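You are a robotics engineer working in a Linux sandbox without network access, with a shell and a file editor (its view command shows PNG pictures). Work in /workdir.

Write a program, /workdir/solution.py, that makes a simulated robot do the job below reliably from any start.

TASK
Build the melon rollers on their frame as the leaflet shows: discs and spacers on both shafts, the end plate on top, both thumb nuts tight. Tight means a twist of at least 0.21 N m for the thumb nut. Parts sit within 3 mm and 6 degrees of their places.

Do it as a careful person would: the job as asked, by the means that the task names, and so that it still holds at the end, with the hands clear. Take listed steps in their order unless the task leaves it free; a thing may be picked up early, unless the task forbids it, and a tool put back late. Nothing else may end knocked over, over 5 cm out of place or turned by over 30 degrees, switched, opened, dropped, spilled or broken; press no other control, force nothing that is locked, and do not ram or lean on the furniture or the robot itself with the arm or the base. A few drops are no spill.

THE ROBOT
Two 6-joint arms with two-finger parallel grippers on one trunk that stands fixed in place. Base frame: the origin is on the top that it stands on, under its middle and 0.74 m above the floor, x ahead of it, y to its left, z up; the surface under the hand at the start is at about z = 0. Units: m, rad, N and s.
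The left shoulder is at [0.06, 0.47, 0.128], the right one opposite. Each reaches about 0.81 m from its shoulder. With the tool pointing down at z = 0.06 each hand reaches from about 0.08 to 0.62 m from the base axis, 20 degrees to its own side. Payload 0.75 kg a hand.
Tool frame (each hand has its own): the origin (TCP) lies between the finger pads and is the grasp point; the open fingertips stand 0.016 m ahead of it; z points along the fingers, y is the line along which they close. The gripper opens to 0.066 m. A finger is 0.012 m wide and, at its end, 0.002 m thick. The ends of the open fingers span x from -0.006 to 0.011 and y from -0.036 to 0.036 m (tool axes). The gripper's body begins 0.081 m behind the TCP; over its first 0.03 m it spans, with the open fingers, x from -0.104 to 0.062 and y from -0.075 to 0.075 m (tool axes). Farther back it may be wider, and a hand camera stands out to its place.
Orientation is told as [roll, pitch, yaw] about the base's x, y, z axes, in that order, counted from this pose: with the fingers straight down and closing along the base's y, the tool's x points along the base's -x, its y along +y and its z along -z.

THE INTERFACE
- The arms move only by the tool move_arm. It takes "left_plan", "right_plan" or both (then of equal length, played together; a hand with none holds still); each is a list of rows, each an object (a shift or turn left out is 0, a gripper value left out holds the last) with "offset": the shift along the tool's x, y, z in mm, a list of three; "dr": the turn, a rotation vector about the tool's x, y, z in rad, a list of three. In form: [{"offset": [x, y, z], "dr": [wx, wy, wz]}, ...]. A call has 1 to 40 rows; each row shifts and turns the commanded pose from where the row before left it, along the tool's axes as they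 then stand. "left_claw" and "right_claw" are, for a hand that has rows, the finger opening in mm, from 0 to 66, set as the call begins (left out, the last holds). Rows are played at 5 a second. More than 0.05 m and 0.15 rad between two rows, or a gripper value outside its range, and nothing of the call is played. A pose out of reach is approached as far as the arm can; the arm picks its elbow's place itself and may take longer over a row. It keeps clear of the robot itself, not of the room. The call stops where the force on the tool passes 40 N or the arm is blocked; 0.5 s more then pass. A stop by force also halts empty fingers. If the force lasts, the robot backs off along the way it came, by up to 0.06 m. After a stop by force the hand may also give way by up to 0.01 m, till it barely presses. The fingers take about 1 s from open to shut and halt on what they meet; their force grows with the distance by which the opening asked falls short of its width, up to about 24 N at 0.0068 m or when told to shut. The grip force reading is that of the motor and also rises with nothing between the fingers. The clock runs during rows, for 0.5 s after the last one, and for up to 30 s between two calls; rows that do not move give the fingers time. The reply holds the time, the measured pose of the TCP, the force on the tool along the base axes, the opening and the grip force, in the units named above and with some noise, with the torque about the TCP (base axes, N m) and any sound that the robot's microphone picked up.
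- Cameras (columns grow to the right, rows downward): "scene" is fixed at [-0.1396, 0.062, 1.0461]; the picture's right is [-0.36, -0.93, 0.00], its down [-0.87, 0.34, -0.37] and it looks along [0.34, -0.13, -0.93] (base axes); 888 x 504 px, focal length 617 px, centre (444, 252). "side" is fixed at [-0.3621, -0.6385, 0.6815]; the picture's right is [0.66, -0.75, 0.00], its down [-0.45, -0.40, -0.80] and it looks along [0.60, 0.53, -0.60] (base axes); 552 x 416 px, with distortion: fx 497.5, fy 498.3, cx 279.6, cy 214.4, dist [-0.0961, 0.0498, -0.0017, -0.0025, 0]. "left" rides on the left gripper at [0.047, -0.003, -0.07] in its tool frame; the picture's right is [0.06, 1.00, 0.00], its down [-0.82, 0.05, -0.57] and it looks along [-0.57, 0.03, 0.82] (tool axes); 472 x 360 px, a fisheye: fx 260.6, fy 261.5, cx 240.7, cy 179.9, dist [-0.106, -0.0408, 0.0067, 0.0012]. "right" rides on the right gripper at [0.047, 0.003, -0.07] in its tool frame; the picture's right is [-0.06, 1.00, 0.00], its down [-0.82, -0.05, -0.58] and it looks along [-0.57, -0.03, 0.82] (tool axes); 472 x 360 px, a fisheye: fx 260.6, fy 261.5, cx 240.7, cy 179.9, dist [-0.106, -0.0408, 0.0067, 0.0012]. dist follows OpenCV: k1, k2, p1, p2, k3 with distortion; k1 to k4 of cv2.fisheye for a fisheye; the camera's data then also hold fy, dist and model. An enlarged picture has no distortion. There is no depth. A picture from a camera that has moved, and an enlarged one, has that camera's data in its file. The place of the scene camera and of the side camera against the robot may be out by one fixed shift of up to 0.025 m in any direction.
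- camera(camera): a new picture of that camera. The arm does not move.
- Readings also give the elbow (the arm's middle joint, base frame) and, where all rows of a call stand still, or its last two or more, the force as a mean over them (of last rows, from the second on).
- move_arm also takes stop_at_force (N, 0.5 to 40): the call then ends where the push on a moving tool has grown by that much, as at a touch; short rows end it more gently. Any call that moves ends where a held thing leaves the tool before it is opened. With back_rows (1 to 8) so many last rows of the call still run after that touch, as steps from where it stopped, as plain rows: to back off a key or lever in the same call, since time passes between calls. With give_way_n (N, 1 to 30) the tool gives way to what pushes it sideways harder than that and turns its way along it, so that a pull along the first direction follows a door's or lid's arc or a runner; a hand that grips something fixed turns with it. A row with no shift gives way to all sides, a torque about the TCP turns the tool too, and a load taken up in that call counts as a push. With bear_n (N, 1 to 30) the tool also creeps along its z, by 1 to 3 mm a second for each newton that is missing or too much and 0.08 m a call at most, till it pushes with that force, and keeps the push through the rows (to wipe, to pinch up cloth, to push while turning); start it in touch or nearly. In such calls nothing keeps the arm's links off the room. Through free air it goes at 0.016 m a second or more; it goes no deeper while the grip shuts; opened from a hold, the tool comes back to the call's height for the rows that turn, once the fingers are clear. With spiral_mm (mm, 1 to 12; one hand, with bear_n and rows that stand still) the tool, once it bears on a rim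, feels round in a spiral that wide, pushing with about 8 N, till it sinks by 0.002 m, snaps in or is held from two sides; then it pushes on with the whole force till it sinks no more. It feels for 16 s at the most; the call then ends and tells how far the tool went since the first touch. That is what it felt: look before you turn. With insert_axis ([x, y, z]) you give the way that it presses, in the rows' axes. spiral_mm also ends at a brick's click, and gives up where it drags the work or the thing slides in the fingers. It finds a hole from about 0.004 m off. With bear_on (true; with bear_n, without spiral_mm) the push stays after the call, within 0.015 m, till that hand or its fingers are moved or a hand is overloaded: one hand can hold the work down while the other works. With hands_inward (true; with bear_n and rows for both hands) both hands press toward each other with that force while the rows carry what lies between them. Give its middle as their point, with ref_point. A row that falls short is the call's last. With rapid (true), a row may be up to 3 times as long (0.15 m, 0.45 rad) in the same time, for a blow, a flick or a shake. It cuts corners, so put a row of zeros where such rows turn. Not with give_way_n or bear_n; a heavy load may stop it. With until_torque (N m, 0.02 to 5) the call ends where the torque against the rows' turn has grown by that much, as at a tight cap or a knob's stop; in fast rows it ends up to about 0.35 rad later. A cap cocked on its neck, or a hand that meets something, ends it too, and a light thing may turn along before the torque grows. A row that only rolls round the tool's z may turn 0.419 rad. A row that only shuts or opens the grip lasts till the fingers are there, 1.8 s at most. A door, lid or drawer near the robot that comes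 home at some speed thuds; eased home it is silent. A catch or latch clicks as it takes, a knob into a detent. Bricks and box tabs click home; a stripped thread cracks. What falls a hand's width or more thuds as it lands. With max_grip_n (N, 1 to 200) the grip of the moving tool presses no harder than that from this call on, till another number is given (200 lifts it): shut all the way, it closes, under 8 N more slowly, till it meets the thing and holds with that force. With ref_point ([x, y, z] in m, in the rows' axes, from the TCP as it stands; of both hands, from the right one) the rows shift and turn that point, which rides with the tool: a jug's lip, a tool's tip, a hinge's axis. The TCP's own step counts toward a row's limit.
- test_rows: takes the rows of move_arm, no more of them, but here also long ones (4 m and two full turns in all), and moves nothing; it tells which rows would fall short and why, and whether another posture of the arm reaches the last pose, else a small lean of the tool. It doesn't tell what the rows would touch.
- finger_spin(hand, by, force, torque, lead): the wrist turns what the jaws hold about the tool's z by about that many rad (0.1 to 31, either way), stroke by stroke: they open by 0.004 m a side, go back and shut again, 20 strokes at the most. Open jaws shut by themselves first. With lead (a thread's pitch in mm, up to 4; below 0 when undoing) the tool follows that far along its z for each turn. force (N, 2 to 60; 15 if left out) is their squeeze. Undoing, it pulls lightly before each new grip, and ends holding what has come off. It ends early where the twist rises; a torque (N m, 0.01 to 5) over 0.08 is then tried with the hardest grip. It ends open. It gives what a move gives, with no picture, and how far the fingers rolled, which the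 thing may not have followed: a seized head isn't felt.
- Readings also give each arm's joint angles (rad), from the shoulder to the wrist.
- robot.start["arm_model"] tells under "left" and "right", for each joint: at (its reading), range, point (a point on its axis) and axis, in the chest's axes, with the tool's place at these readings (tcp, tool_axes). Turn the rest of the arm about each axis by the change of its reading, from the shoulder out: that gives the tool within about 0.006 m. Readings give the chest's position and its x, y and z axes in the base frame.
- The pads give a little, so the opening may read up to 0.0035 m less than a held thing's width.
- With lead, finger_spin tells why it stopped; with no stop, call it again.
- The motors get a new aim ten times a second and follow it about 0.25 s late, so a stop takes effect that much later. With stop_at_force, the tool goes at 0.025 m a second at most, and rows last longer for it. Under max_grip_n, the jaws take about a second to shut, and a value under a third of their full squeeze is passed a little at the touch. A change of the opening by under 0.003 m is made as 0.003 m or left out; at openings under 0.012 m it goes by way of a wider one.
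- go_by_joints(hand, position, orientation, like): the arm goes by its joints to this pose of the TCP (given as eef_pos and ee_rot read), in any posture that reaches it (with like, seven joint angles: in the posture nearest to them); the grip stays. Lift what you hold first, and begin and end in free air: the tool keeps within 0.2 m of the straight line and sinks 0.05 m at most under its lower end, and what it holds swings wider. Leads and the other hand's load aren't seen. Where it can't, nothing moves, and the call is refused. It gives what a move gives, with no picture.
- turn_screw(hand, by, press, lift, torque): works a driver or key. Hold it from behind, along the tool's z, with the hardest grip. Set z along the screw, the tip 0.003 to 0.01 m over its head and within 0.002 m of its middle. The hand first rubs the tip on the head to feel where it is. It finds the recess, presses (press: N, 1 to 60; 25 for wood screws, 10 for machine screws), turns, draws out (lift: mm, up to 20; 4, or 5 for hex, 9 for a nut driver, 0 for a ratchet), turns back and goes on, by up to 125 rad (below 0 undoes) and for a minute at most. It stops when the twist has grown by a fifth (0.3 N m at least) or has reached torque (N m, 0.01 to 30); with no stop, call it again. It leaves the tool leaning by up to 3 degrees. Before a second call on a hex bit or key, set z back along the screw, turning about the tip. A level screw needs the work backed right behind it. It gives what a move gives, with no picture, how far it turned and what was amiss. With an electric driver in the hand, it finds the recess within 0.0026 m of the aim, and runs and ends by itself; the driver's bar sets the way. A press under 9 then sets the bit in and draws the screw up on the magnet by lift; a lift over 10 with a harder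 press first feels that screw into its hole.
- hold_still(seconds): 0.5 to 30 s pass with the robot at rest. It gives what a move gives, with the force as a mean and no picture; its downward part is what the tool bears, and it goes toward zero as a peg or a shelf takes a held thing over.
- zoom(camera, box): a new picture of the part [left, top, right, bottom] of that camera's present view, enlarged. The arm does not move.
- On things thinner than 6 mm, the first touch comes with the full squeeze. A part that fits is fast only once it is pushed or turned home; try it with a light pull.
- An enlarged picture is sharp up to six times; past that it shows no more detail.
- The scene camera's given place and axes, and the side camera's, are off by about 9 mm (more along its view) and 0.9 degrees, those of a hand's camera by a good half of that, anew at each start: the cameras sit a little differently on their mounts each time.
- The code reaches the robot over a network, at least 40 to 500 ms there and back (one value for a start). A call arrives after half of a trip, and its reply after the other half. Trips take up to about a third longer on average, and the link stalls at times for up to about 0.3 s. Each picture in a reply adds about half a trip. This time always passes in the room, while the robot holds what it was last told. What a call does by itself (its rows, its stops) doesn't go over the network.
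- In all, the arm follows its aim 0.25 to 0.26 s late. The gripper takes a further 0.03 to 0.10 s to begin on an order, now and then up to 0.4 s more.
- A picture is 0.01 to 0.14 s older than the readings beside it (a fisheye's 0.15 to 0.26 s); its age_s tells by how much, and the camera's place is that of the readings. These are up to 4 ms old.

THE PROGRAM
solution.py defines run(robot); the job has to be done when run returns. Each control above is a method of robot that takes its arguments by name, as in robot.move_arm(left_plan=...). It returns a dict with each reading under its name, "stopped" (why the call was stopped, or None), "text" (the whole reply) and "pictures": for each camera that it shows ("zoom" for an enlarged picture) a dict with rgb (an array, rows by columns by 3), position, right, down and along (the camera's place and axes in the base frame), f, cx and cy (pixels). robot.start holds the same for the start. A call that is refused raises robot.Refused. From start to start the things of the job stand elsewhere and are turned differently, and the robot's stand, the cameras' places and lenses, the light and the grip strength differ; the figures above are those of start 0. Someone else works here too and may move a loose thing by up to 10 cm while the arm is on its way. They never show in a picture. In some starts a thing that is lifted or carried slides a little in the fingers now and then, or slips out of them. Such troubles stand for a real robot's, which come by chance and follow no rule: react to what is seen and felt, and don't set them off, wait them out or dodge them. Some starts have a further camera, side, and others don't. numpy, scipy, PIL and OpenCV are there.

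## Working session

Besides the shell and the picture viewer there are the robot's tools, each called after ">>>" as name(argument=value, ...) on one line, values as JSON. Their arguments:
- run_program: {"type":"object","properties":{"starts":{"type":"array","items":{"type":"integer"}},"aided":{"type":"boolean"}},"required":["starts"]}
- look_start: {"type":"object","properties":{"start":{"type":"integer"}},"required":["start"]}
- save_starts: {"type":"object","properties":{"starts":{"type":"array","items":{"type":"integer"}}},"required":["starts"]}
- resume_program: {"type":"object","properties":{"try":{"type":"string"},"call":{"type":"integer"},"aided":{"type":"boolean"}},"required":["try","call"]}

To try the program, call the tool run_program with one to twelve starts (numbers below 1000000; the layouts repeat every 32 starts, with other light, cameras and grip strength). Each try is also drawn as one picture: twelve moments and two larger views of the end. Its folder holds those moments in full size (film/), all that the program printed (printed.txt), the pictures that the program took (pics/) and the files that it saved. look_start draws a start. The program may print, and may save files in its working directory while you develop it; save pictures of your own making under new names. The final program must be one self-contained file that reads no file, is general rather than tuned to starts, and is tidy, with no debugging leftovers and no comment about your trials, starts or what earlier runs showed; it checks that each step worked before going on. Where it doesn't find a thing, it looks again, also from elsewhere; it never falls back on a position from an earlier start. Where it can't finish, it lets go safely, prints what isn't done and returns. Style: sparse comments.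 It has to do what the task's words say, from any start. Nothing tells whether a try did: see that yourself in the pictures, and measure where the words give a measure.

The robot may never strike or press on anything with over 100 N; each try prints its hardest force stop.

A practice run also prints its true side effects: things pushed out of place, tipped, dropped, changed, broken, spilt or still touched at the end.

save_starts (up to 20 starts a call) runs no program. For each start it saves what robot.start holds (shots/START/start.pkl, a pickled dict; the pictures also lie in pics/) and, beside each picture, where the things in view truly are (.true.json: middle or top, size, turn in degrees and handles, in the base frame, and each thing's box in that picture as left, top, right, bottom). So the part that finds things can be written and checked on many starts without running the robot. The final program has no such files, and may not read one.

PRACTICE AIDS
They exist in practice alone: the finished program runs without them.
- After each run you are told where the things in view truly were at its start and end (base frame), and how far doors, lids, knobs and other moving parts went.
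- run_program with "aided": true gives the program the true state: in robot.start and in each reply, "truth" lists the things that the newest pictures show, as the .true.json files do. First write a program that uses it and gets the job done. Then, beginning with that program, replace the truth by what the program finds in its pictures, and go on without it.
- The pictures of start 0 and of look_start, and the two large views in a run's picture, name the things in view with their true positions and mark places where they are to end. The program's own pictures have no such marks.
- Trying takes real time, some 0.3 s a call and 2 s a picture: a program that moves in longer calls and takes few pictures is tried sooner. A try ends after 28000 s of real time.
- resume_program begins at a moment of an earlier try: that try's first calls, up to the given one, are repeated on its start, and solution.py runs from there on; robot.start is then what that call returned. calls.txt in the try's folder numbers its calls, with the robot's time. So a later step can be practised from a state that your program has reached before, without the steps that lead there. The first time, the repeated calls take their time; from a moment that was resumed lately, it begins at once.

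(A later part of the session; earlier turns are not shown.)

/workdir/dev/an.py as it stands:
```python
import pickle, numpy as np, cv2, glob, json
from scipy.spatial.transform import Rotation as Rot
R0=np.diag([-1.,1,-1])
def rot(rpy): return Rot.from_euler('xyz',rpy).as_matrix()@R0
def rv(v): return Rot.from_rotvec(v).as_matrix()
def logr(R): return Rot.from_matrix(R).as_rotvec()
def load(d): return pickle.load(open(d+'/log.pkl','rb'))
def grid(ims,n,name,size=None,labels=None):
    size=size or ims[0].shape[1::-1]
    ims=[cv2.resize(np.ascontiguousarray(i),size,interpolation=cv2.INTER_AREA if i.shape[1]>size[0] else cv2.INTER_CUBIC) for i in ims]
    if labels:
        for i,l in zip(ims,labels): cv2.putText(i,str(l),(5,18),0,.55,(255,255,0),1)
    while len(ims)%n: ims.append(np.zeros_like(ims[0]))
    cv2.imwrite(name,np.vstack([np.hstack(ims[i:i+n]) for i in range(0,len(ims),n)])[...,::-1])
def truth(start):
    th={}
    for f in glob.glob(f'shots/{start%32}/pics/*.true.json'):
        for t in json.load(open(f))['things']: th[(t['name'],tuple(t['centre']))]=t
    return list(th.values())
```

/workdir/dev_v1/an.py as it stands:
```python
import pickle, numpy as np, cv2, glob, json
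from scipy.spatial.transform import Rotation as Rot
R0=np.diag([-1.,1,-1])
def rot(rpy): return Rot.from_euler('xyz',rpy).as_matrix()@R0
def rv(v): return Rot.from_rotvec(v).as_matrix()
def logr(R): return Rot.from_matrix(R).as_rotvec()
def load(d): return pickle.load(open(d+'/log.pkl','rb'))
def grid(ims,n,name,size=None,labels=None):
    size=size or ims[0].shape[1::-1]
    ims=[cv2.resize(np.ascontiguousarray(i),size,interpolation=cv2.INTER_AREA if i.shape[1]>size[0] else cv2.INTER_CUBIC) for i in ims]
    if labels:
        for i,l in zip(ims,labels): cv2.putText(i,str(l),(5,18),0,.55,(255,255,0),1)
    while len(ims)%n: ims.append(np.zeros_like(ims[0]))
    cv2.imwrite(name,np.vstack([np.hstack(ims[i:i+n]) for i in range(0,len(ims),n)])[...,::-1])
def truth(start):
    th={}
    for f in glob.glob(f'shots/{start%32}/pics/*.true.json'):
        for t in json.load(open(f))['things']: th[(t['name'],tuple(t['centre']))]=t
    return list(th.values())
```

```bash
cd /workdir; cat dev/p_plan.py
```

```text
Grasp = namedtuple('Grasp', 'cost arm p R lean')
Prism = namedtuple('Prism', 'x y top radius yaw length width slant', defaults=[0] * 5)
POST = Prism(.024, 0, 9, .024, slant=.313)
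TRAVEL, LOWEST, GRIP_HEIGHT, LOOK_BACK = .192, .085, .0193, .04
LEANS = np.radians([0, 10, -10, 18, -18, 25, -25, 31, -31, 36])
YAWS = np.radians(np.arange(0, 360, 10))


def first(items):
    return items[0]


def opening(kind):
    return min(2 * SHAPES[kind].radius + .015, .066)


def slab(xs, ys, zs):
    axes = [np.linspace(*span, int(np.ptp(span) / 16) + 2) for span in (xs, ys)]
    return np.stack(np.meshgrid(*axes, zs), -1).reshape(-1, 3) * MM


BODY = np.vstack([slab((-30, 30), (-76, 76), [-81]), slab((-108, -40), (-23, 23), [-84, -125]),
                  slab((40, 62), (-11, 11), [-64]), slab((-30, 30), (-30, 30), [-160, -220])])
FINGER = np.vstack([slab((-6, 10), (0, 3), [16]), slab((-10, 13), (0, 8), [0]),
                    slab((-17, 19), (0, 16), [-20]), slab((-26, 28), (0, 25), [-45])])


def gripper(width, held=None):
    finger = FINGER + [0, width / 2, 0]
    plate = [slab((-78, 78), (-28, 28), [19])] if held == 'end plate' else []
    return np.vstack([BODY, finger, finger * [1, -1, 1]] + plate)


def grasp_point(top, R):
    """The TCP that sets the pads round the part's axis, with the fingertips just off the table."""
    lowest = (FINGER[FINGER[:, 2] > .01] @ R[..., 2, :, None])[..., 0].min(-1)
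    return (top - .009 * R[..., 2]) * [1, 1, 0] + np.multiply.outer(.0033 - lowest, UP)


def at_height(p, z):
    return p * [1, 1, 0] + z * UP


def reachable(arm, p, R):
    q = arm.joints(p, R)
    return ((q > LIMITS[:, 0]) & (q < LIMITS[:, 1])).all(-1)


def footprint(part):
    shape = SHAPES[part.kind]
    if part.kind == 'end plate':
        return Prism(*part.p[:2], shape.height, 0, part.yaw, PLATE_END, shape.radius)
    return Prism(*part.p[:2], shape.height, shape.radius)


def gap_to(points, prisms):
    """Smallest distance from each set of points to the prisms."""
    x, y, top, radius, yaw, length, width, slant = np.array(prisms, np.float32).T[..., None]
    points = points.astype(np.float32)[..., None, :, :]
    dx, dy, c, s = points[..., 0] + slant * points[..., 2] - x, points[..., 1] - y, np.cos(yaw), np.sin(yaw)
    side = np.hypot(np.maximum(abs(dx * c + dy * s) - length, 0), np.maximum(abs(dy * c - dx * s) - width, 0))
    return np.maximum(side - radius, points[..., 2] - top).min((-1, -2))


def post_gap(arm, p, points):
    """Gap to the robot's post while the hand comes in from its shoulder's side and goes down to p."""
    high, inward = at_height(p, TRAVEL), unit(at_height(arm.shoulder - p, 0))
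    stops = [p, (p + high) / 2] + [high + pull * inward for pull in np.arange(0, .17, .04)]
    return np.min([gap_to(stop[:, None] + points, [POST]) for stop in stops], 0)


class Table:
    """What stands where, and where the hands can go."""

    def __init__(self, arms):
        self.arms, self.parts, self.refused = arms, [], []
        self.robot = [POST, Prism(0, 0, .07, .054)]
        for x, y, _ in (arm.shoulder for arm in arms):
            self.robot += [Prism(x, y, .015, .106), Prism(x, y, .18, .068), Prism(x - .1, y, .08, 0, 0, .1, .05)]
        self.centre = None

    def set_frame(self, centre, yaw):
        self.centre, self.yaw = centre, yaw
        self.jig = Prism(*centre[:2], .014, 0, yaw, *JIG)
        self.stubs = [at_height(centre + rz(yaw)[:, 0] * side * SPAN, STUB_TOP) for side in (-1, 1)]
        self.stacks, self.plate_on = [BASE_TOP] * 2, False

    def prisms(self, near, skip=None, finished=False, reach=.25):
        prisms = [footprint(part) for part in self.parts if part is not skip and norm(part.p - near) < reach]
        if self.centre is not None:
            prisms.append(self.jig)
            for stub, stack in zip(self.stubs, self.stacks):
                prisms += [Prism(*stub[:2], STUB_TOP, .007), Prism(*stub[:2], SHOULDER_TOP if finished else stack, .026)]
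            if self.plate_on or (finished and skip.kind == 'thumb nut'):
                prisms.append(Prism(*self.centre[:2], .166, 0, self.yaw, PLATE_END, .028))
        return prisms + self.robot

    def allowed(self, arm, p, R):
        fine = reachable(arm, p, R) & reachable(arm, at_height(p, TRAVEL), R)
        for other, p_bad, R_bad in self.refused:
            fine &= (other is not arm) | (norm((p - p_bad)[:, :2]) > .045) | (norm(norm(R - R_bad)) > .4)
        return fine

    def grasps(self, arm, part, leans=LEANS, skip=None, finished=False):
        """The ways to take a part (or to set it down there), cheapest first."""
        yaws = part.yaw + (np.array([0, np.pi]) if part.kind == 'end plate' else YAWS)
        yaw, lean = (a.ravel() for a in np.meshgrid(yaws, leans))
        R = rz(yaw) @ ry(-lean) @ DOWN
        p = grasp_point(part.p, R)
        fine = self.allowed(arm, p, R)
        if not fine.any():
            return []
        p, R, lean = p[fine], R[fine], lean[fine]
        points = p[:, None] + gripper(opening(part.kind)) @ tr(R)
        gap = gap_to(points, self.prisms(part.p, skip or part, finished))
        gap = np.minimum(gap, points[:, :len(BODY), 2].min(1) - .012)
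        if part.p[0] < .13:
            gap = np.minimum(gap, post_gap(arm, p, points - p[:, None]))
        if part.p[0] > self.centre[0] + .17:
            # The leaflet may slope up from just behind a far part.
            foot = part.p[0] + SHAPES[part.kind].radius + .02 + (part.kind == 'end plate') * .055 * abs(np.cos(part.yaw))
            gap = np.minimum(gap, (foot + .8 * points[..., 2] - points[..., 0]).min(1))
        q = arm.joints(at_height(p, TRAVEL), R)
        cost = (np.maximum(.016 - gap, 0) / .005) ** 2 + abs(lean) + .15 * abs(q[:, 5]) + .5 * abs(q[:, 3]) \
            + 2 * np.maximum(.8 - q[:, 2], 0)
        return [Grasp(cost[i], arm, p[i], R[i], lean[i]) for i in np.argsort(cost) if gap[i] > .003]

    def approaches(self, arm, kind, side):
        """The upright poses from which the arm can fit a part, cheapest first."""
        over = np.mean(self.stubs, 0) if kind == 'end plate' else self.stubs[side]
        R = rz(self.yaw + (np.array([0, np.pi]) if kind == 'end plate' else YAWS)) @ DOWN
        low = at_height(over, max(LOWEST, self.stacks[side] + GRIP_HEIGHT)) + 0 * R[:, 0]
        high = at_height(low, TRAVEL)
        looking = high - LOOK_BACK * R[..., 0]
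        fine = self.allowed(arm, low, R) & reachable(arm, looking, R)
        points = gripper(opening(kind)) @ tr(R)
        gap = np.minimum(post_gap(arm, low, points), post_gap(arm, looking, points))
        if kind != 'end plate':
            other = Prism(*self.stubs[1 - side][:2], self.stacks[1 - side], .026)
            gap = np.minimum(gap, gap_to(low[:, None] + points, [other]) + .008)
        q = arm.joints(high, R)
        cost = (np.maximum(.02 - gap, 0) / .005) ** 2 + .1 * abs(q[:, 5]) + 2 * np.maximum(.8 - q[:, 2], 0)
        if kind != 'end plate':
            cost += .4 * (arm.shoulder @ (over - self.stubs[1 - side]) < 0)
        return [Grasp(cost[i], arm, high[i], R[i], 0.) for i in np.argsort(cost) if fine[i] and gap[i] > .005]

    def free_spots(self, part):
        """Places round the frame where the part would lie clear of everything else."""
        spots = plane(part.p[2], .02).reshape(-1, 3)
        spots = spots[(spots[:, 0] > -.03) & (spots[:, 0] < self.centre[0] + .17) & (abs(spots[:, 1]) < .36)]
        spots = spots[np.argsort(norm(spots - self.centre))]
        prisms = self.prisms(self.centre, part, reach=1)
        for yaw in self.yaw + np.radians([0, 30, -30, 60, -60, 90]) if part.kind == 'end plate' else [0]:
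            rim = slab((-78, 78), (-28, 28), [0]) @ rz(yaw).T if part.kind == 'end plate' else \
                ring(SHAPES[part.kind].radius, 12)[0]
            for spot in spots[gap_to(at_height(spots, 0)[:, None] + rim, prisms) > .018]:
                yield part._replace(p=spot, yaw=yaw)

    def spot_for(self, part, arm, lean, takers):
        """Cost, release and place for setting a part down where one of the takers can grip it upright."""
        options = [(np.inf, None, None)]
        for spot in self.free_spots(part):
            for put in self.grasps(arm, spot, [lean], part)[:1]:
                takes = [take.cost + 4 * (other not in takers) for other in self.arms
                         for take in self.grasps(other, spot, [0], part, True)[:1]]
                options.append((put.cost + min(takes, default=np.inf), put, spot))
            if sum(option[0] < 2 for option in options) > 12:
                break
        return min(options, key=first)

    def relay(self, part, takers):
        """Cost and grasp for moving a part to a better place."""
        picks = {(arm, grasp.lean): grasp for arm in self.arms for grasp in self.grasps(arm, part)[::-1]}
        best = (np.inf, None)
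        for pick in sorted(picks.values(), key=first):
            if pick.cost + 1 < best[0]:
                best = min(best, (pick.cost + self.spot_for(part, pick.arm, pick.lean, takers)[0], pick), key=first)
        return best

    def takers(self, kind, sides=(0, 1)):
        return [arm for arm in self.arms if any(self.approaches(arm, kind, side) for side in sides)]

    def next_move(self, kind, side):
        """The part to take, its grasp, and whether it can go onto the frame in that grasp."""
        takers = self.takers(kind, [side])
        parts = [part for part in self.parts if part.kind == kind]
        moves = [(grasp.cost + self.approaches(arm, kind, side)[0].cost, part, grasp, True)
                 for arm in takers for part in parts for grasp in self.grasps(arm, part, [0])[:1]]
        for part in sorted(parts, key=lambda part: norm(part.p - self.centre)):
            if min(moves, key=first, default=[np.inf])[0] > 4:
                cost, grasp = self.relay(part, takers)
                moves.append((cost + 2.5 if grasp else np.inf, part, grasp, False))
        best = min(moves, key=first, default=[np.inf])
        return best[1:] if best[0] < np.inf else None

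    def hemmed_in(self):
        """A part that the growing stacks would make hard to take, and the grasp for moving it away."""
        for part in sorted(self.parts, key=lambda part: -norm(part.p - self.centre)):
            now, later = (min([g.cost for arm in self.arms for g in self.grasps(arm, part, finished=finished)[:1]],
                              default=np.inf) for finished in (False, True))
            if later > max(now + 1, 2.5):
                grasp = self.relay(part, self.takers(part.kind))[1]
                if grasp:
                    return part, grasp
        return None

    def route(self, arm, goal):
        """Joint waypoints to the goal, drawn in toward the shoulder as far as the robot's post asks."""
        points, routes = gripper(arm.width, arm.held), []
        for pull in np.arange(0, .3, .04):
            ends = []
            for q in (arm.q, goal):
                p, R = fk(arm.shoulder, q + arm.offsets)
                out = (p - arm.shoulder) * [1, 1, 0]
                ends.append(arm.joints(p - unit(out) * np.clip(norm(out) - .24, 0, pull), R))
            stops = [arm.q] + ends * int(pull > 0) + [goal]
            p, R = fk(arm.shoulder, np.vstack([np.linspace(a, b, 25) for a, b in zip(stops, stops[1:])]) + arm.offsets)
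            gaps = gap_to(p[:, None] + points @ tr(R), [POST])
            routes.append((min(gaps.min() - min(gaps[0], gaps[-1], .025), -.001), -pull, stops[1:]))
            if routes[-1][0] >= -.001:
                break
        return max(routes, key=lambda r: r[:2])[2]
```

```bash
cd /workdir; cat dev/p_see.py; cat dev/p_cal.py
```

```text
Shape = namedtuple('Shape', 'radius height hole chamfer profile')


def round_shape(*sizes):
    """Sizes in mm; the profile holds the (radius, depth) corners that can form the silhouette."""
    return Shape(*(np.array(size) * MM for size in sizes))


def roller(r, h=17):
    return round_shape(r, h, 6.35, 1, [(r - 1.6, 0), (r, 2.1), (r, h - 2.2), (r - 1.6, h)])


SHAPES = {
    'large disc': roller(26), 'medium disc': roller(22), 'small disc': roller(18), 'spacer': roller(13, 20),
    'thumb nut': round_shape(15, 17, 4.2, 0, [(14, 0), (14.8, 1.5), (14.8, 11)]),
    'end plate': round_shape(28, 12, 4.7, 0, [(28, 0), (28, 12)]),
}
SQUASH = np.array([.3, -1.38, 0]) * MM
PLATE_END, SPAN = .078, .044
BASE_TOP, SHOULDER_TOP, PLATE_TOP, STUB_TOP = .012, .136, .148, .160
JIG = (.0995, .042)


def ring(radius, count, centre=(0, 0, 0)):
    angle = np.arange(count) * 2 * np.pi / count
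    out = np.stack([np.cos(angle), np.sin(angle), 0 * angle], -1)
    return out * radius + centre, out


def outline(kind, eye, state):
    """Points and outward normals of the edges seen from the eye; the origin is the middle of the top."""
    if kind in ('stub', 'stub in plate'):
        radius, depth = (.006, STUB_TOP - SHOULDER_TOP + .0004) if kind == 'stub' else (.0047, STUB_TOP - PLATE_TOP)
        foot, out = ring(radius, 32, -depth * UP)
        shown = norm((foot + (eye - foot) * depth / (eye[2] + depth))[:, :2]) > .0042
        edges = [ring(.00297, 40), (foot[shown], out[shown])]
    elif kind == 'end plate':
        shape = SHAPES[kind]
        edges = [ring(shape.hole, 20, (side * SPAN, 0, 0)) for side in (-1, 1)]
        for out in ring(1, 4)[1]:
            half, along = np.array([PLATE_END, shape.radius, 0]), np.cross(UP, out)
            points = half * (out + np.linspace(-.9, .9, 12 + 8 * round(abs(out[1])))[:, None] * along)
            edges.append((points, points * 0 + out))
            if (eye - half * out) @ out > .2 * eye[2]:
                edges.append((points[::2] - shape.height * UP, points[::2] * 0 + out))
    else:
        shape = SHAPES[kind]
        rim, out = ring(shape.radius, 56)
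        slope = ((eye - rim) * out).sum(1) / eye[2]
        corner = shape.profile[np.argmax(shape.profile[:, 0] + shape.profile[:, 1] * slope[:, None], 1)]
        free = abs(out[:, 1]) < (.88 if state == 'held' else 2)
        near = free & (slope > .15)
        edges = [((out * corner[:, :1] - UP * corner[:, 1:])[free], out[free]),
                 (out[near] * shape.profile[0, 0], out[near])]
        if state != 'stacked':
            edges.append(ring(shape.hole, 28, -shape.chamfer * UP))
        if state == 'held' and shape.chamfer:
            bore, out = ring(shape.hole, 56, (shape.chamfer - shape.height) * UP)
            edges.append((bore[out[:, 0] > .8], out[out[:, 0] > .8]))
        if state == 'held' and 'disc' in kind:
            edges = [(points * (1 + SQUASH / shape.radius), out) for points, out in edges]
    return [np.vstack(part) for part in zip(*edges)]


def sample(image, uv):
    flat = np.clip(uv, -9, 9999).astype(np.float32).reshape(-1, uv.shape[-2], 2)
    values = cv2.remap(image, flat, None, cv2.INTER_LINEAR)
    return values.reshape(uv.shape[:-1] + image.shape[2:])


class Picture:
    """A pinhole picture; t and R place its camera in the base frame."""

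    def __init__(self, data, camera, state='loose'):
        self.camera, self.state = camera, state
        self.f, self.centre = data['f'], np.array([data['cx'], data['cy']]) - .5
        self.t, self.R = self.told = camera_pose(data)
        self.rgb = cv2.GaussianBlur(data['rgb'].astype(np.float32), (0, 0), .7)
        gx, gy = (cv2.Sobel(self.rgb, -1, *d, scale=.125) for d in ((1, 0), (0, 1)))
        xx, xy, yy = (gx * gx).sum(2), (gx * gy).sum(2), (gy * gy).sum(2)
        self.noise = max(np.median(xx + yy), .1) ** .5
        self.edges = np.dstack([xx - yy, 2 * xy]) / (xx + yy + (2.5 * self.noise) ** 2)[..., None]

    def pixels(self, points):
        x = (points - self.t) @ self.R
        return x[..., :2] / np.maximum(x[..., 2:], 1e-3) * self.f + self.centre

    def rays(self, uv):
        xy = (uv - self.centre) / self.f
        return unit(np.concatenate([xy, np.ones_like(xy[..., :1])], -1))

    def at_level(self, p, z):
        """The point at this height that is seen where p is."""
        return self.t + (p - self.t) * (z - self.t[2]) / (p[2] - self.t[2])

    def shows(self, points, margin=2):
        uv = self.pixels(points)
        return ((uv > margin) & (uv < np.array(self.rgb.shape[1::-1]) - 1 - margin)).all(-1)

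    def drawn(self, kind, p, R):
        """The outline at this pose: offsets from p, pixels, and normals in the picture."""
        points, out = outline(kind, (self.t - p) @ R, self.state)
        points = points @ R.T
        uv = self.pixels(p + points)
        along = unit(self.pixels(p + points + np.cross(UP, out) @ R.T * 1e-4) - uv)
        return points, uv, along[:, ::-1] * [1, -1]

    def match(self, kind, p, R, shifts=np.zeros((1, 3))):
        """How well (0 to 1) the picture's edges run along the outline, for each shift."""
        points, _, n = self.drawn(kind, p, R)
        seen = sample(self.edges, self.pixels(p + shifts[:, None] + points))
        return (seen * np.c_[n[:, 0] ** 2 - n[:, 1] ** 2, 2 * n[:, 0] * n[:, 1]]).sum(2).mean(1)

    def fit(self, kind, p, R, slack, reach=2 * MM):
        """Draws the outline onto the nearest edges. The slack is the doubt in the six degrees of freedom."""
        moved, slack = np.zeros(6), np.array(slack)
        scale = self.f / ((p - self.t) @ self.R[:, 2])
        for width in np.maximum(reach * scale * np.array([1, .6, .35, .2, .1, .1]), 1.2):
            points, uv, n = self.drawn(kind, p, R)
            steps = np.arange(-int(4 * width) - 1, int(4 * width) + 2) / 2
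            across = uv[:, None] + n[:, None] * steps[:, None]
            rise = norm(sample(self.rgb, across + .7 * n[:, None]) - sample(self.rgb, across - .7 * n[:, None]))
            peak = (rise[:, 1:-1] >= rise[:, :-2]) & (rise[:, 1:-1] > rise[:, 2:])
            merit = peak * (rise ** .7 * np.exp(-.5 * (steps / width) ** 2))[:, 1:-1]
            k, i = merit.argmax(1), np.arange(len(uv))
            a, b, c = rise[i, k], rise[i, k + 1], rise[i, k + 2]
            miss = steps[k + 1] + .25 * np.clip((a - c) / np.minimum(a - 2 * b + c, -1e-6), -1, 1)
            worth = peak[i, k] * self.shows(p + points) * b ** 2 / (b ** 2 + (5 * self.noise) ** 2)
            x = (p + points - self.t) @ self.R
            pull = np.c_[n, -(n * x[:, :2]).sum(1) / x[:, 2]] @ self.R.T * self.f / x[:, 2:]
            J, step = np.c_[pull, np.cross(points, pull)], np.zeros(6)
            for spread in (width, .6 * width, .4 * width):
                weight = worth / (1 + ((miss - J @ step) / spread) ** 2) / 2
                step = np.linalg.solve(J.T * weight @ J + np.diag(slack ** -2), J.T * weight @ miss - moved / slack ** 2)
            p, R, moved = p + step[:3], rv(step[3:]) @ R, moved + step
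        aligned = (sample(self.edges, uv) * np.c_[n[:, 0] ** 2 - n[:, 1] ** 2, 2 * n[:, 0] * n[:, 1]]).sum(1)
        return p, R, np.mean(np.maximum(aligned, 0) / (1 + (miss / max(1.2, .4 * MM * scale)) ** 4) * (worth > 0))


Part = namedtuple('Part', 'kind p yaw score')
ON_TABLE = [3 * MM, 3 * MM, 3 * MM, .02, .02, .1]
FINGERTIPS = np.array([[.0079, -.0333, .016], [.0079, .0333, .016]])


def plane(height, step):
    x, y = np.meshgrid(np.arange(-.18, .68, step), np.arange(-.62, .62, step), indexing='ij')
    return np.stack([x, y, 0 * x + height], -1)


def well_seen(picture, points):
    d = points - picture.t
    return picture.shows(points) & (-d[..., 2] > .55 * norm(d)) & (picture.f > 380 * (d @ picture.R[:, 2]))


def chroma(rgb):
    logs = np.log(rgb + 8)
    return logs[..., [0, 2]] - logs[..., 1:2]


def table_colour(pictures):
    points = plane(0, .01)[10:60, 15:-15]
    colours = np.vstack([sample(p.rgb, p.pixels(points))[well_seen(p, points)] for p in pictures])
    return np.median(colours[colours.max(1) > .6 * np.percentile(colours.max(1), 75)], 0)


def kinds_by_colour(picture, top, table, R=np.eye(3)):
    colour = np.median(sample(picture.rgb, picture.pixels(top + ring(.0105, 24)[0] @ R.T)), 0)
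    red, blue = chroma(colour) - chroma(table)
    if blue > .6 and red < -.4:
        return ['large disc']
    if red > .25 and blue < -.25:
        return ['medium disc']
    if red < -.5:
        return ['small disc']
    return ['spacer', 'thumb nut']


def locate(picture, kind, p, R, reach, slack):
    """Searches round p in the part's own plane, then fits."""
    step = np.clip(1.5 * ((p - picture.t) @ picture.R[:, 2]) / picture.f, reach / 50, MM)
    x, y = np.meshgrid(*[np.arange(-reach, reach + step / 2, step)] * 2)
    grid = np.c_[x.ravel(), y.ravel()] @ R.T[:2]
    return picture.fit(kind, p + grid[picture.match(kind, p, R, grid).argmax()], R, slack,
                       .4 * MM if 'stub' in kind else 2 * MM)


def find_parts(picture, table, slack=ON_TABLE):
    """Every part has a dark hole: tries the outlines at each one."""
    points = plane(.016, 1.5 * MM)
    light = np.log(sample(picture.rgb, picture.pixels(points)).max(2) + 5)
    light = cv2.GaussianBlur(light, (0, 0), .8)
    around = np.min([np.roll(light, np.int32(np.round(d[:2])), (0, 1)) for d in ring(6.3, 12)[0]], 0)
    depth = around - light
    spots = points[(depth > .15) & (depth == ndi.maximum_filter(depth, 9))]
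    found, holes = [], []
    for spot in spots[well_seen(picture, spots)]:
        kinds, fits = kinds_by_colour(picture, spot, table), []
        for kind in kinds:
            p, _, score = locate(picture, kind, picture.at_level(spot, SHAPES[kind].height), np.eye(3), 4 * MM, slack)
            fits.append(Part(kind, p, 0, score))
        found.append(max(fits, key=lambda part: part.score))
        if len(kinds) > 1:
            holes.append(picture.at_level(spot, SHAPES['end plate'].height))
    for a, b in combinations(holes, 2):
        if abs(norm(a - b) - 2 * SPAN) < 5 * MM:
            p, R, score = locate(picture, 'end plate', (a + b) / 2, rz(heading(a - b)), 3 * MM, slack)
            found.append(Part('end plate', p, heading(R[:, 0]), score))
    return [part for part in found if part.score > .45]


def find_frame(pictures, tables):
    """Middle and heading of the frame, from its two black brackets in a top view made of all pictures."""
    step = 2 * MM
    points = plane(BASE_TOP, step)
    layers = np.ma.array([np.log(sample(p.rgb, p.pixels(points)).max(2) / table.max() + .05)
                          for p, table in zip(pictures, tables)], mask=[~well_seen(p, points) for p in pictures])
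    light = np.minimum(np.ma.median(layers, 0).filled(0), 0).astype(np.float32)
    offsets = np.stack(np.mgrid[-62:63, -62:63, :1], -1)[:, :, 0] * step
    between_arms = (points[..., 0] > .06) & (points[..., 0] < .45) & (abs(points[..., 1]) < .25)

    def mean(mask):
        return cv2.filter2D(light, -1, (mask / mask.sum()).astype(np.float32))

    def best(yaw):
        signed, across, _ = np.moveaxis(offsets @ rz(yaw), -1, 0)
        along, across = abs(signed), abs(across)
        black = (along < JIG[0]) & (across < JIG[1]) & (along > .056) & ((along > PLATE_END) | (across > .028))
        near = (along < JIG[0] + .012) & (across < JIG[1] + .012) & (along > .04) & ~black
        score = np.min([mean(near & half) - mean(black & half) for half in (signed < 0, signed > 0)], 0) * between_arms
        return score.max(), points.reshape(-1, 3)[score.argmax()], yaw

    yaw = max(map(best, np.radians(np.arange(0, 180, 6))), key=lambda b: b[0])[2]
    score, centre, yaw = max(map(best, yaw + np.radians(np.arange(-3, 4))), key=lambda b: b[0])
    note('frame', score, centre, np.degrees(yaw))  # DEV
    return (centre, yaw) if score > .3 else None


def fingertips(pictures):
    """Camera rays to the inner corners of the open fingertips, which are dark in every picture."""
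    light = cv2.resize(np.max([p.rgb.max(2) for p in pictures], 0), None, fx=4, fy=4, interpolation=cv2.INTER_CUBIC)
    dark = light < cv2.threshold(np.uint8(np.clip(light, 0, 255)), 0, 255, cv2.THRESH_OTSU)[0] * .8
    labels, tips = ndi.label(dark)[0], []
    for side, half in zip((-1, 1), np.hsplit(labels, 2)):
        v, u = np.nonzero(labels == np.bincount(half[half > 0]).argmax())
        reach = -side * u - 1.2 * v
        tips.append(np.c_[u, v][reach > reach.max() - 1.5].mean(0))
    return pictures[0].rays((np.array(tips) + .5) / 4 - .5)


def cluster(parts, gate):
    """Groups sightings of the same thing; returns lists of indices."""
    groups = []
    for i, part in enumerate(parts):
        gaps = [norm((np.median([parts[j].p for j in g], 0) - part.p)[:2]) if parts[g[0]].kind == part.kind else 9
                for g in groups]
        if gaps and min(gaps) < gate:
            groups[np.argmin(gaps)].append(i)
        else:
            groups.append([i])
    return groups


def calibrate(arms, views, colours):
    """Bundle adjustment of joint offsets and camera mounts on the discs. Returns the scene camera's pose."""
    names = ['scene'] + [arm.name for arm in arms]
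    tips = [fingertips(views[arm.name]) for arm in arms]
    joints = [np.array([arm.joints_behind(p) for p in views[arm.name]]) for arm in arms]
    pictures = [p for name in names for p in views[name]]
    tables = [colours[name] for name in names for _ in views[name]]
    doubt = np.r_[[.012] * 3, [.015] * 3, ([.015, .015, .015, .06, .025, .05] + [.006] * 3 + [.007] * 3) * 2]
    height, (t0, R0) = SHAPES['large disc'].height, pictures[0].told

    def poses(x):
        count = len(views['scene'])
        ts, Rs = [np.tile(t0 + x[:3], (count, 1))], [np.tile(rv(x[3:6]) @ R0, (count, 1, 1))]
        for arm, q, y in zip(arms, joints, x[6:30].reshape(2, 12)):
            arm.offsets, arm.mount = y[:6], (arm.told_mount[0] + y[6:9], rv(y[9:]) @ arm.told_mount[1])
            t, R = arm.camera(q)
            ts.append(t)
            Rs.append(R)
        return np.vstack(ts), np.vstack(Rs)

    def misses(x):
        t, R = poses(x)
        marks = np.c_[x[30:].reshape(-1, 2), np.full(len(groups), height)]
        discs = (unit(np.einsum('ni,nij->nj', marks[mark] - t[view], R[view])) - rays[used]) / .0015
        fingers = [(unit((FINGERTIPS - arm.mount[0]) @ arm.mount[1]) - tip) / .0015 for arm, tip in zip(arms, tips)]
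        return np.r_[(discs / (1 + norm(discs)[:, None] ** 2 / 6) ** power).ravel(), np.ravel(fingers), x[:30] / doubt]

    x = np.zeros(30)
    for gate, power, slack in ((.055, .25, .01), (.025, .35, None), (.012, .35, .003), (.008, .35, None)):
        if slack:
            seen = [(k, part) for k, p in enumerate(pictures)
                    for part in find_parts(p, tables[k], [slack] * 3 + [6 * slack] * 3) if 'disc' in part.kind]
            index = np.array([k for k, _ in seen])
            rays = np.array([unit(part.p - pictures[k].t) @ pictures[k].R for k, part in seen])
        t, R = poses(x)
        ways = np.einsum('nij,nj->ni', R[index], rays)
        spots = t[index] + ways * (height - t[index, 2:]) / ways[:, 2:]
        groups = [g for g in cluster([part._replace(p=p) for (_, part), p in zip(seen, spots)], gate) if len(g) > 2]
        used, mark = np.concatenate(groups), np.repeat(np.arange(len(groups)), [len(g) for g in groups])
        view = index[used]
        x = least_squares(misses, np.r_[x[:30], np.ravel([np.median(spots[g, :2], 0) for g in groups])],
                          x_scale='jac', max_nfev=40).x
        for picture, t, R in zip(pictures, *poses(x)):
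            picture.t, picture.R = t, R
        note('cal', len(used), len(groups), np.degrees(x[6:12]).round(1), np.degrees(x[18:24]).round(1), np.median(norm(misses(x)[:3 * len(used)].reshape(-1, 3))).round(2)) if gate < .01 else 0  # DEV
    return pictures[0].t, pictures[0].R
```

```bash
cd /workdir; ls runs/026_start33; cat tmp/v.py; cat dev/env.py; grep -n "STEP 15" runs/026_start33/log.txt; sed -n '/STEP 15/,$p' runs/026_start33/log.txt | cut -c1-170 | head -130
```

```text
calls.txt
film
film.png
log.txt
pics
printed.txt
solution.py
state01.pkl
state02.pkl
state03.pkl
state04.pkl
state05.pkl
state06.pkl
state07.pkl
state08.pkl
state09.pkl
state10.pkl
state11.pkl
state12.pkl
state13.pkl
state14.pkl
state15.pkl
state16.pkl
exec(open('/workdir/dev/env.py').read())
job=job_of(sys.argv[1],-1); calls=list(map(int,sys.argv[2:]))
grid([pic_of(job,c).raw for c in calls],min(4,len(calls)),'tmp/a.png',(400,400) if len(calls)<4 else (340,340),calls)
import sys,os,pickle,glob,json,time
sys.path.insert(0,'/workdir/dev')
from an import load,grid,truth
def note(*a): print(*a)
for f in ('p_arm','p_see','p_cal','p_plan','p_job'):
    if os.path.exists(f'/workdir/dev/{f}.py'): exec(compile(open(f'/workdir/dev/{f}.py').read(),f,'exec'))
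np.set_printoptions(linewidth=200,suppress=True,precision=2)
def overlay(P,items,size=400,pad=1.25):
    uv=np.vstack([P.drawn(*i)[1] for i in items]); c=(uv.min(0)+uv.max(0))/2; h=max((uv.max(0)-uv.min(0)).max()/2*pad,10); k=size/2/h
    M=np.array([[k,0,size/2-k*c[0]],[0,k,size/2-k*c[1]]]); im=cv2.warpAffine(P.rgb,M,(size,size),flags=cv2.INTER_CUBIC)
    im=np.clip(im*min(200/np.percentile(im,97),2.5),0,255).astype(np.uint8)
    for u in uv@M[:,:2].T+M[:,2]: cv2.circle(im,tuple(np.int32(u*16)),16,(255,0,255),-1,cv2.LINE_AA,4)
    return im
class Fake: pass
def job_of(run,k=0):
    d=glob.glob(f'/workdir/runs/{run}*')[0]; f=sorted(glob.glob(d+'/state*.pkl'))[k]
    s=pickle.load(open(f,'rb')); r=Fake(); r.start=s['start']; job=Job(r); job.dir=d
    job.todo, job.scene, job.colours = s['todo'], s['scene'], s['colours']
    for a, e in zip(job.arms, s['arms']): a.__dict__.update(e)
    job.table.__dict__.update(s['table'], arms=job.arms, parts=[Part(*p) for p in s['table']['parts']])
    return job
def pic_of(job,call,state='loose',name=None):
    zs=[int(l.split()[0]) for l in open(job.dir+'/calls.txt') if l.split()[-1]=='zoom']; fs=sorted(glob.glob(job.dir+'/pics/*zoom.png'),key=lambda f:int(f.split('/')[-1].split('_')[0]))
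    f=fs[zs.index(call)-len(zs)+len(fs)][:-4]; d=json.load(open(f+'.json')); d['rgb']=cv2.imread(f+'.png')[...,::-1].copy()
    d={k:(np.array(v) if isinstance(v,list) else v) for k,v in d.items()}
    P=Picture(d,'?',state)
    best=min(job.arms,key=lambda a:abs(a.joints_behind(P)[3]+a.offsets[3])) if name is None else job.arms[name=='right']; P.camera=best.name; P.arm=best; P.q=best.joints_behind(P); P.t,P.R=best.camera(P.q); P.raw=d['rgb']
    return P
def lines(job,tag): return [l.split() for l in open(job.dir+'/log.txt') if l.split()[1]==tag]
def arm_at(job,call): return [[w for w in l if w in ('left','right')][0] for l in lines(job,'pick') if int(l[0])<call][-1]
243:663 STEP 15 ('thumb nut', 0) 1122.6
663 STEP 15 ('thumb nut', 0) 1122.6
663 pick 1122.6 thumb nut right [ 266.9 -183.8   17. ] lean 0 cost 3.3
666 creep [ 0.6 -0.2 -0.3]
670 creep [ 0.4 -0.6 -0.2]
670 close [ 0.4 -0.3 -0.5] 0.56
673 at [ 0.6  0.7 -0.8] [ 0.3  0.3 -2.6]
674 grip 0.0286 22.3
678 creep [-0.2 -0.6 -0.5]
678 stub 0 [-0.  -0.1 -0.1] 0.68
679 held thumb nut [ 0.2 -0.1 -1.6] [-0.2  0.5 -0. ] 0.79
682 lower [0. 0. 0.] [ 0.2  0.  -6. ] [ 4.5  7.8 11.6]
688 seated thumb nut 0 [-0.1  0.3  2.4] [ 0.5 -0.7  0. ] 0.58 ['spacer', 'thumb nut']
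694 turn 5.591 6.4 [-0.1 -0.3 -1.9] 0.0283 0.06 [1.4 3.1 3.5] False
698 turn 5.589 5.3 [ 0.1  0.2 -1.5] 0.0286 0.04 [1.3 4.5 1.4] False
702 turn 5.58 4.2 [ 0.3 -0.1 -1.1] 0.0291 0.0 [1.  3.1 0.3] False
706 turn 5.587 3.1 [ 0.2 -0.5 -0.9] 0.0283 0.09 [-3.3 -7.5 -1.1] False
710 turn 5.591 2.0 [-0.3 -0.4 -0.6] 0.0286 0.02 [0.4 2.1 0.1] False
715 turn 5.596 0.9 [-0.3 -0.4 -0.4] 0.0291 -0.04 [3.7 5.6 1.2] False
719 turn 3.078 -0.3 [-0.6 -0.8  0.4] 0.0286 -0.21 [-2.5 -3.3  0. ] True
728 turn 0.276 -0.9 [-0.1  0.2  2.2] 0.0286 0.3 [-0.9 -5.6 -2.5] False
735 turn 0.276 -0.9 [ 0.  -0.1  1. ] 0.0286 0.27 [1.7 2.2 0. ] False
739 turn 0.275 -0.9 [-0.2 -0.1  1.6] 0.0286 0.32 [2.7 5.  0.8] False
746 turn 0.049 -0.9 [0.5 1.1 0.9] 0.0286 -0.12 [-0.9 -1.9 -0.2] True
753 turn 0.29 -1.3 [-0.2  0.2  0.3] 0.0286 0.12 [ 0.8  1.2 -0.1] False
757 turn 0.282 -1.3 [-0.1  0.2  0.6] 0.0286 0.21 [1.2 0.7 0.1] False
761 turn 0.278 -1.3 [-0.2  0.3  0.8] 0.0286 0.2 [2.3 5.2 2.5] False
766 turn 0.039 -1.3 [0.3 0.5 0.2] 0.0286 -0.16 [-1.  -3.4  0.6] True
770 turn 0.289 -1.7 [0.2 0.2 0.2] 0.0286 0.15 [-0.1  3.1  1. ] False
776 turn 0.281 -1.7 [-0.3 -0.3 -0.7] 0.0286 0.23 [ 0.1 -0.2 -0.3] False
780 turn 0.282 -1.7 [-0.2 -0.3 -0.2] 0.0286 0.22 [-2.6 -7.6 -1.5] False
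784 turn 0.05 -1.7 [0.6 0.1 0.7] 0.0286 -0.11 [-2.8 -3.6  0.1] True
788 turn 0.283 -2.1 [ 0.1 -0.3  0.7] 0.0286 0.15 [1.  2.1 3.2] False
792 turn 0.278 -2.1 [ 0.3 -0.1  0.8] 0.0286 0.24 [-0.5 -2.9 -0.7] False
796 turn 0.278 -2.1 [ 0.3 -0.1  0.7] 0.0286 0.18 [1.9 3.  3.5] False
800 turn 0.052 -2.1 [0.6 0.1 0.4] 0.0286 -0.15 [-1.6 -4.6  0.1] True
805 turn 0.285 -2.5 [0.2 0.2 0.5] 0.0286 0.09 [-2.8 -6.3 -0.8] False
809 turn 0.277 -2.5 [0.4 0.3 1. ] 0.0286 0.18 [2.7 4.  1.8] False
815 turn 0.283 -2.5 [0.2 0.2 0.7] 0.0286 0.18 [-1.1 -1.1 -0.7] False
819 turn 0.073 -2.5 [2.1 1.3 1.4] 0.0278 -0.36 [1.1 3.5 0.3] True
827 turn 0.283 -2.9 [ 0.  -0.2  0.3] 0.0286 0.03 [ 1.7  3.2 -0.1] False
831 turn 0.281 -2.9 [-0.  -0.3  0.5] 0.0286 0.19 [ 0.2 -2.2  0.1] False
835 turn 0.283 -2.9 [ 0.1 -0.2  0.7] 0.0286 0.24 [-0.5 -2.   0.2] False
839 turn 0.078 -2.9 [1.6 1.4 1.3] 0.0281 -0.25 [1.4 2.6 0.2] True
846 turn 0.286 -3.3 [ 0.3  0.  -0.7] 0.0286 0.13 [1.1 2.4 1.1] False
850 turn 0.278 -3.3 [ 0.3  0.1 -0.1] 0.0286 0.28 [ 0.4 -1.5  0.3] False
854 turn 0.277 -3.3 [0.3 0.  0.1] 0.0286 0.2 [ 1.1  2.5 -0.6] False
860 turn 0.045 -3.3 [0.5 0.1 0.2] 0.0286 -0.13 [-0.7 -4.4 -0.4] True
864 turn 0.287 -3.7 [-0.1 -0.3  0.3] 0.0286 0.17 [-0.9 -2.3 -0.9] False
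868 turn 0.281 -3.7 [-0.2 -0.2  0.3] 0.0286 0.17 [0.8 1.6 2. ] False
872 turn 0.279 -3.7 [-0.1 -0.2  0.1] 0.0286 0.19 [0.8 0.9 1.4] False
876 turn 0.046 -3.7 [0.1 0.1 0.1] 0.0286 -0.1 [-2.3 -3.2 -0.9] True
880 turn 0.285 -4.1 [-0.1  0.   0.1] 0.0286 0.2 [-0.5  0.9  1. ] False
884 turn 0.281 -4.1 [-0.2  0.  -0.1] 0.0286 0.23 [2.2 2.2 3.1] False
888 turn 0.285 -4.1 [-0.3 -0.1  0. ] 0.0286 0.2 [ 0.4 -0.8 -0.4] False
892 turn 0.05 -4.1 [ 1.   0.8 -0.1] 0.0286 -0.14 [-0.6 -2.3  0.4] True
897 turn 0.289 -4.5 [0.3 0.2 1. ] 0.0286 0.13 [4.  6.8 4.6] False
901 turn 0.28 -4.5 [0.5 0.3 1. ] 0.0286 0.21 [ 0.2 -1.9 -0.6] False
906 turn 0.285 -4.5 [ 0.5  0.3 -0.4] 0.0286 0.21 [ 0.5  0.4 -0.1] False
913 turn 0.05 -4.5 [ 0.7  0.4 -0.1] 0.0286 -0.19 [-2.2 -4.2  0. ] True
917 turn 0.29 -4.9 [0.3 0.3 0. ] 0.0286 0.11 [0.7 0.4 1.2] False
921 turn 0.281 -4.9 [ 0.2  0.1 -0.1] 0.0286 0.13 [-0.4 -1.5  0.4] False
925 turn 0.288 -4.9 [0.4 0.3 0. ] 0.0286 0.12 [0.5 1.7 0.9] False
929 turn 0.065 -4.9 [2.2 1.4 0.2] 0.0281 -0.32 [ 1.2  2.8 -0.2] True
936 turn 0.292 -5.2 [-0.1 -0.4  0.1] 0.0286 0.11 [ 0.6  0.1 -0.4] False
942 turn 0.283 -5.2 [ 0.2  0.1 -0.2] 0.0286 0.2 [5.2 7.7 1.2] False
947 turn 0.287 -5.2 [-0.  -0.3 -0.4] 0.0286 0.13 [ 0.7 -0.2 -0.7] False
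951 turn 0.05 -5.2 [-0.1 -0.4  0.5] 0.0286 -0.16 [-2.5 -3.6 -0.2] True
955 turn 0.29 -5.6 [-0.1 -0.4  0.4] 0.0286 0.09 [-1.7 -3.4  0. ] False
962 turn 0.281 -5.6 [0.1 0.2 0. ] 0.0286 0.24 [0.  0.2 1.2] False
966 turn 0.284 -5.6 [-0.   0.1  0.8] 0.0286 0.12 [-1.7 -3.6  0.7] False
972 turn 0.047 -5.6 [0.3 0.1 0.1] 0.0286 -0.13 [-2.2 -3.9 -0.2] True
976 turn 0.292 -6.0 [-0.5 -0.5  0.1] 0.0286 0.12 [-2.5 -4.6  0.3] False
980 turn 0.283 -6.0 [-0.4 -0.4  0.2] 0.0286 0.14 [-0.4 -0.8  0.4] False
989 turn 0.281 -6.0 [-0.2 -0.1  0.2] 0.0286 0.19 [1.6 2.4 0. ] False
993 turn 0.063 -6.0 [0.4 0.4 0.6] 0.0286 -0.14 [ 0.  -2.5 -0.5] True
997 turn 0.292 -6.4 [-0.  -0.2  0.8] 0.0286 0.12 [-0.4  0.2  0. ] False
1001 turn 0.289 -6.4 [-0.1 -0.3  0.6] 0.0286 0.12 [0.6 0.  1.8] False
1005 turn 0.284 -6.4 [-0.2 -0.4  0.6] 0.0286 0.17 [-1.9 -3.   0.5] False
1009 turn 0.057 -6.4 [ 0.2 -0.1  0.5] 0.0286 -0.16 [-1.6 -4.2  0. ] True
1014 turn 0.289 -6.8 [-0.1 -0.2  0.3] 0.0286 0.04 [1.9 3.6 0.8] False
1018 turn 0.291 -6.8 [-0.  -0.2  0.5] 0.0286 0.06 [1.7 3.4 0.6] False
1022 turn 0.283 -6.8 [ 0.1 -0.1  0.6] 0.0286 0.1 [-0.4 -0.2 -0.3] False
1026 turn 0.062 -6.8 [0.8 0.6 0.8] 0.0286 -0.18 [-0.5 -1.7  0.1] True
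1034 turn 0.292 -7.2 [-0.1 -0.1 -0.5] 0.0286 0.09 [1.6 2.8 1.1] False
1038 turn 0.285 -7.2 [ 0.1  0.  -1.3] 0.0286 0.11 [-1.1 -1.7  0.4] False
1042 turn 0.283 -7.2 [-0.4 -0.4 -0.8] 0.0286 0.12 [-1.2 -2.1  0.3] False
1047 turn 0.068 -7.2 [2.  1.  0.1] 0.0283 -0.32 [-0.9  0.9  0. ] True
1051 turn 0.294 -7.6 [-0.  -0.1 -0.1] 0.0286 0.1 [1.8 2.4 3.1] False
1055 turn 0.286 -7.6 [-0.1 -0.3 -0.1] 0.0286 0.1 [-0.1  1.1  1. ] False
1059 turn 0.287 -7.6 [ 0.5  0.2 -0.5] 0.0286 0.12 [1.  2.6 1.7] False
1064 turn 0.053 -7.6 [ 0.2  0.  -0.3] 0.0286 -0.11 [-0.6 -1.9  0.4] True
1068 turn 0.29 -8.0 [-0.3 -0.6 -0.7] 0.0286 0.08 [0.5 1.3 1.1] False
1073 turn 0.282 -8.0 [-0.  -0.3 -0.4] 0.0286 0.24 [-1.  -1.6  0.4] False
1077 turn 0.289 -8.0 [0.3 0.2 0.2] 0.0286 0.06 [2.  3.9 0. ] False
1077 SETBACK 1756.3 the nut does not draw tight
1082 seated thumb nut 0 [-1.4 -1.1 -4.9] [ 0.3 -0.9  0. ] 0.58 ['spacer', 'thumb nut']
1087 turn 0.041 -0.9 [ 0.3  0.4 -0.2] 0.0286 -0.13 [-2.2 -5.4 -0.7] True
1091 turn 0.291 -1.3 [ 0.   0.1 -0.4] 0.0286 0.14 [-0.8 -2.7  0.6] False
1095 turn 0.281 -1.3 [ 0.   0.1 -0.2] 0.0286 0.17 [0.8 0.5 1.9] False
1099 turn 0.284 -1.3 [ 0.1  0.2 -0.2] 0.0286 0.12 [1.1 1.8 1.6] False
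1104 turn 0.046 -1.3 [0.5 0.7 0.4] 0.0286 -0.11 [-1.4 -3.   0.1] True
1108 turn 0.289 -1.7 [-0.2  0.1  0.1] 0.0286 0.16 [-0.7 -2.  -0.4] False
1112 turn 0.284 -1.7 [-0.1  0.2  0.2] 0.0286 0.17 [ 0.2 -1.3 -0.5] False
1116 turn 0.284 -1.7 [-0.2 -0.   0.4] 0.0286 0.15 [0.8 0.4 0.9] False
1120 turn 0.044 -1.7 [0.5 0.8 0.4] 0.0286 -0.17 [-2.2 -3.3  0.2] True
1125 turn 0.284 -2.1 [0.2 0.6 0.5] 0.0289 0.06 [0.6 1.9 0.2] False
1132 turn 0.289 -2.1 [0.  0.1 0. ] 0.0286 0.16 [1.9 3.2 0. ] False
1136 turn 0.284 -2.1 [-0.1 -0.   0.4] 0.0286 0.14 [-1.1 -2.8  0.9] False
1141 turn 0.049 -2.1 [0.7 0.8 0.3] 0.0286 -0.14 [ 0.3 -1.8  0.1] True
1147 turn 0.287 -2.5 [ 0.  -0.2  0. ] 0.0286 0.13 [0.6 1.  0.7] False
1151 turn 0.287 -2.5 [-0.3 -0.   0.6] 0.0286 0.14 [-1.4 -1.8  0.5] False
1155 turn 0.289 -2.5 [0.  0.2 0.9] 0.0286 0.07 [2.4 6.7 3.8] False
1159 turn 0.043 -2.5 [0.3 0.4 1.1] 0.0286 -0.19 [-1.5 -4.5 -0.7] True
1166 turn 0.285 -2.9 [0.3 0.5 0.2] 0.0289 0.09 [-1.1 -1.7 -0.1] False
1172 turn 0.286 -2.9 [-0.1  0.4 -0.7] 0.0286 0.11 [1.7 4.7 2.8] False
1176 turn 0.286 -2.9 [ 0.   0.4 -0.5] 0.0286 0.16 [-0.1  0.1 -0.3] False
1180 turn 0.059 -2.9 [0.6 0.7 0.1] 0.0286 -0.15 [-1.7 -3.5 -0.3] True
1185 turn 0.285 -3.3 [0.  0.1 1. ] 0.0289 0.1 [2.8 6.6 4.6] False
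1191 turn 0.288 -3.3 [-0.2 -0.1 -0.2] 0.0286 0.1 [2.3 7.3 3.3] False
1195 turn 0.287 -3.3 [-0.2 -0.  -0.1] 0.0286 0.1 [-3.2 -5.5 -0.5] False
1199 turn 0.057 -3.3 [1.3 1.1 0.3] 0.0286 -0.16 [ 0.3 -0.5 -0.6] True
1203 turn 0.292 -3.7 [0.1 0.3 0.1] 0.0286 0.08 [0.7 1.6 3.4] False
1207 turn 0.281 -3.7 [-0.2  0.1  0.3] 0.0286 0.1 [-0.9  0.3  1.7] False
1211 turn 0.288 -3.7 [-0.2  0.1  0.3] 0.0286 0.06 [-0.8  0.   0.1] False
1215 turn 0.051 -3.7 [0.4 0.3 0.3] 0.0286 -0.13 [-0.5 -2.2  0. ] True
1219 turn 0.273 -4.1 [-1.1 -1.6  0.6] 0.0281 0.4 [-0.7 -1.8  2.6] False
1226 turn 0.272 -4.1 [-1.1 -1.7  0.5] 0.0281 0.41 [-2.3 -7.5 -0.4] False
1230 turn 0.275 -4.1 [-1.5 -2.2  0.7] 0.0281 0.37 [-0.3 -3.8  3.3] False
1235 seated thumb nut 0 [-0.1  0.3 -4.3] [ 0.4 -0.4 -0. ] 0.57 ['spacer', 'thumb nut']
1235 STEP 16 ('thumb nut', 1) 1980.8
```

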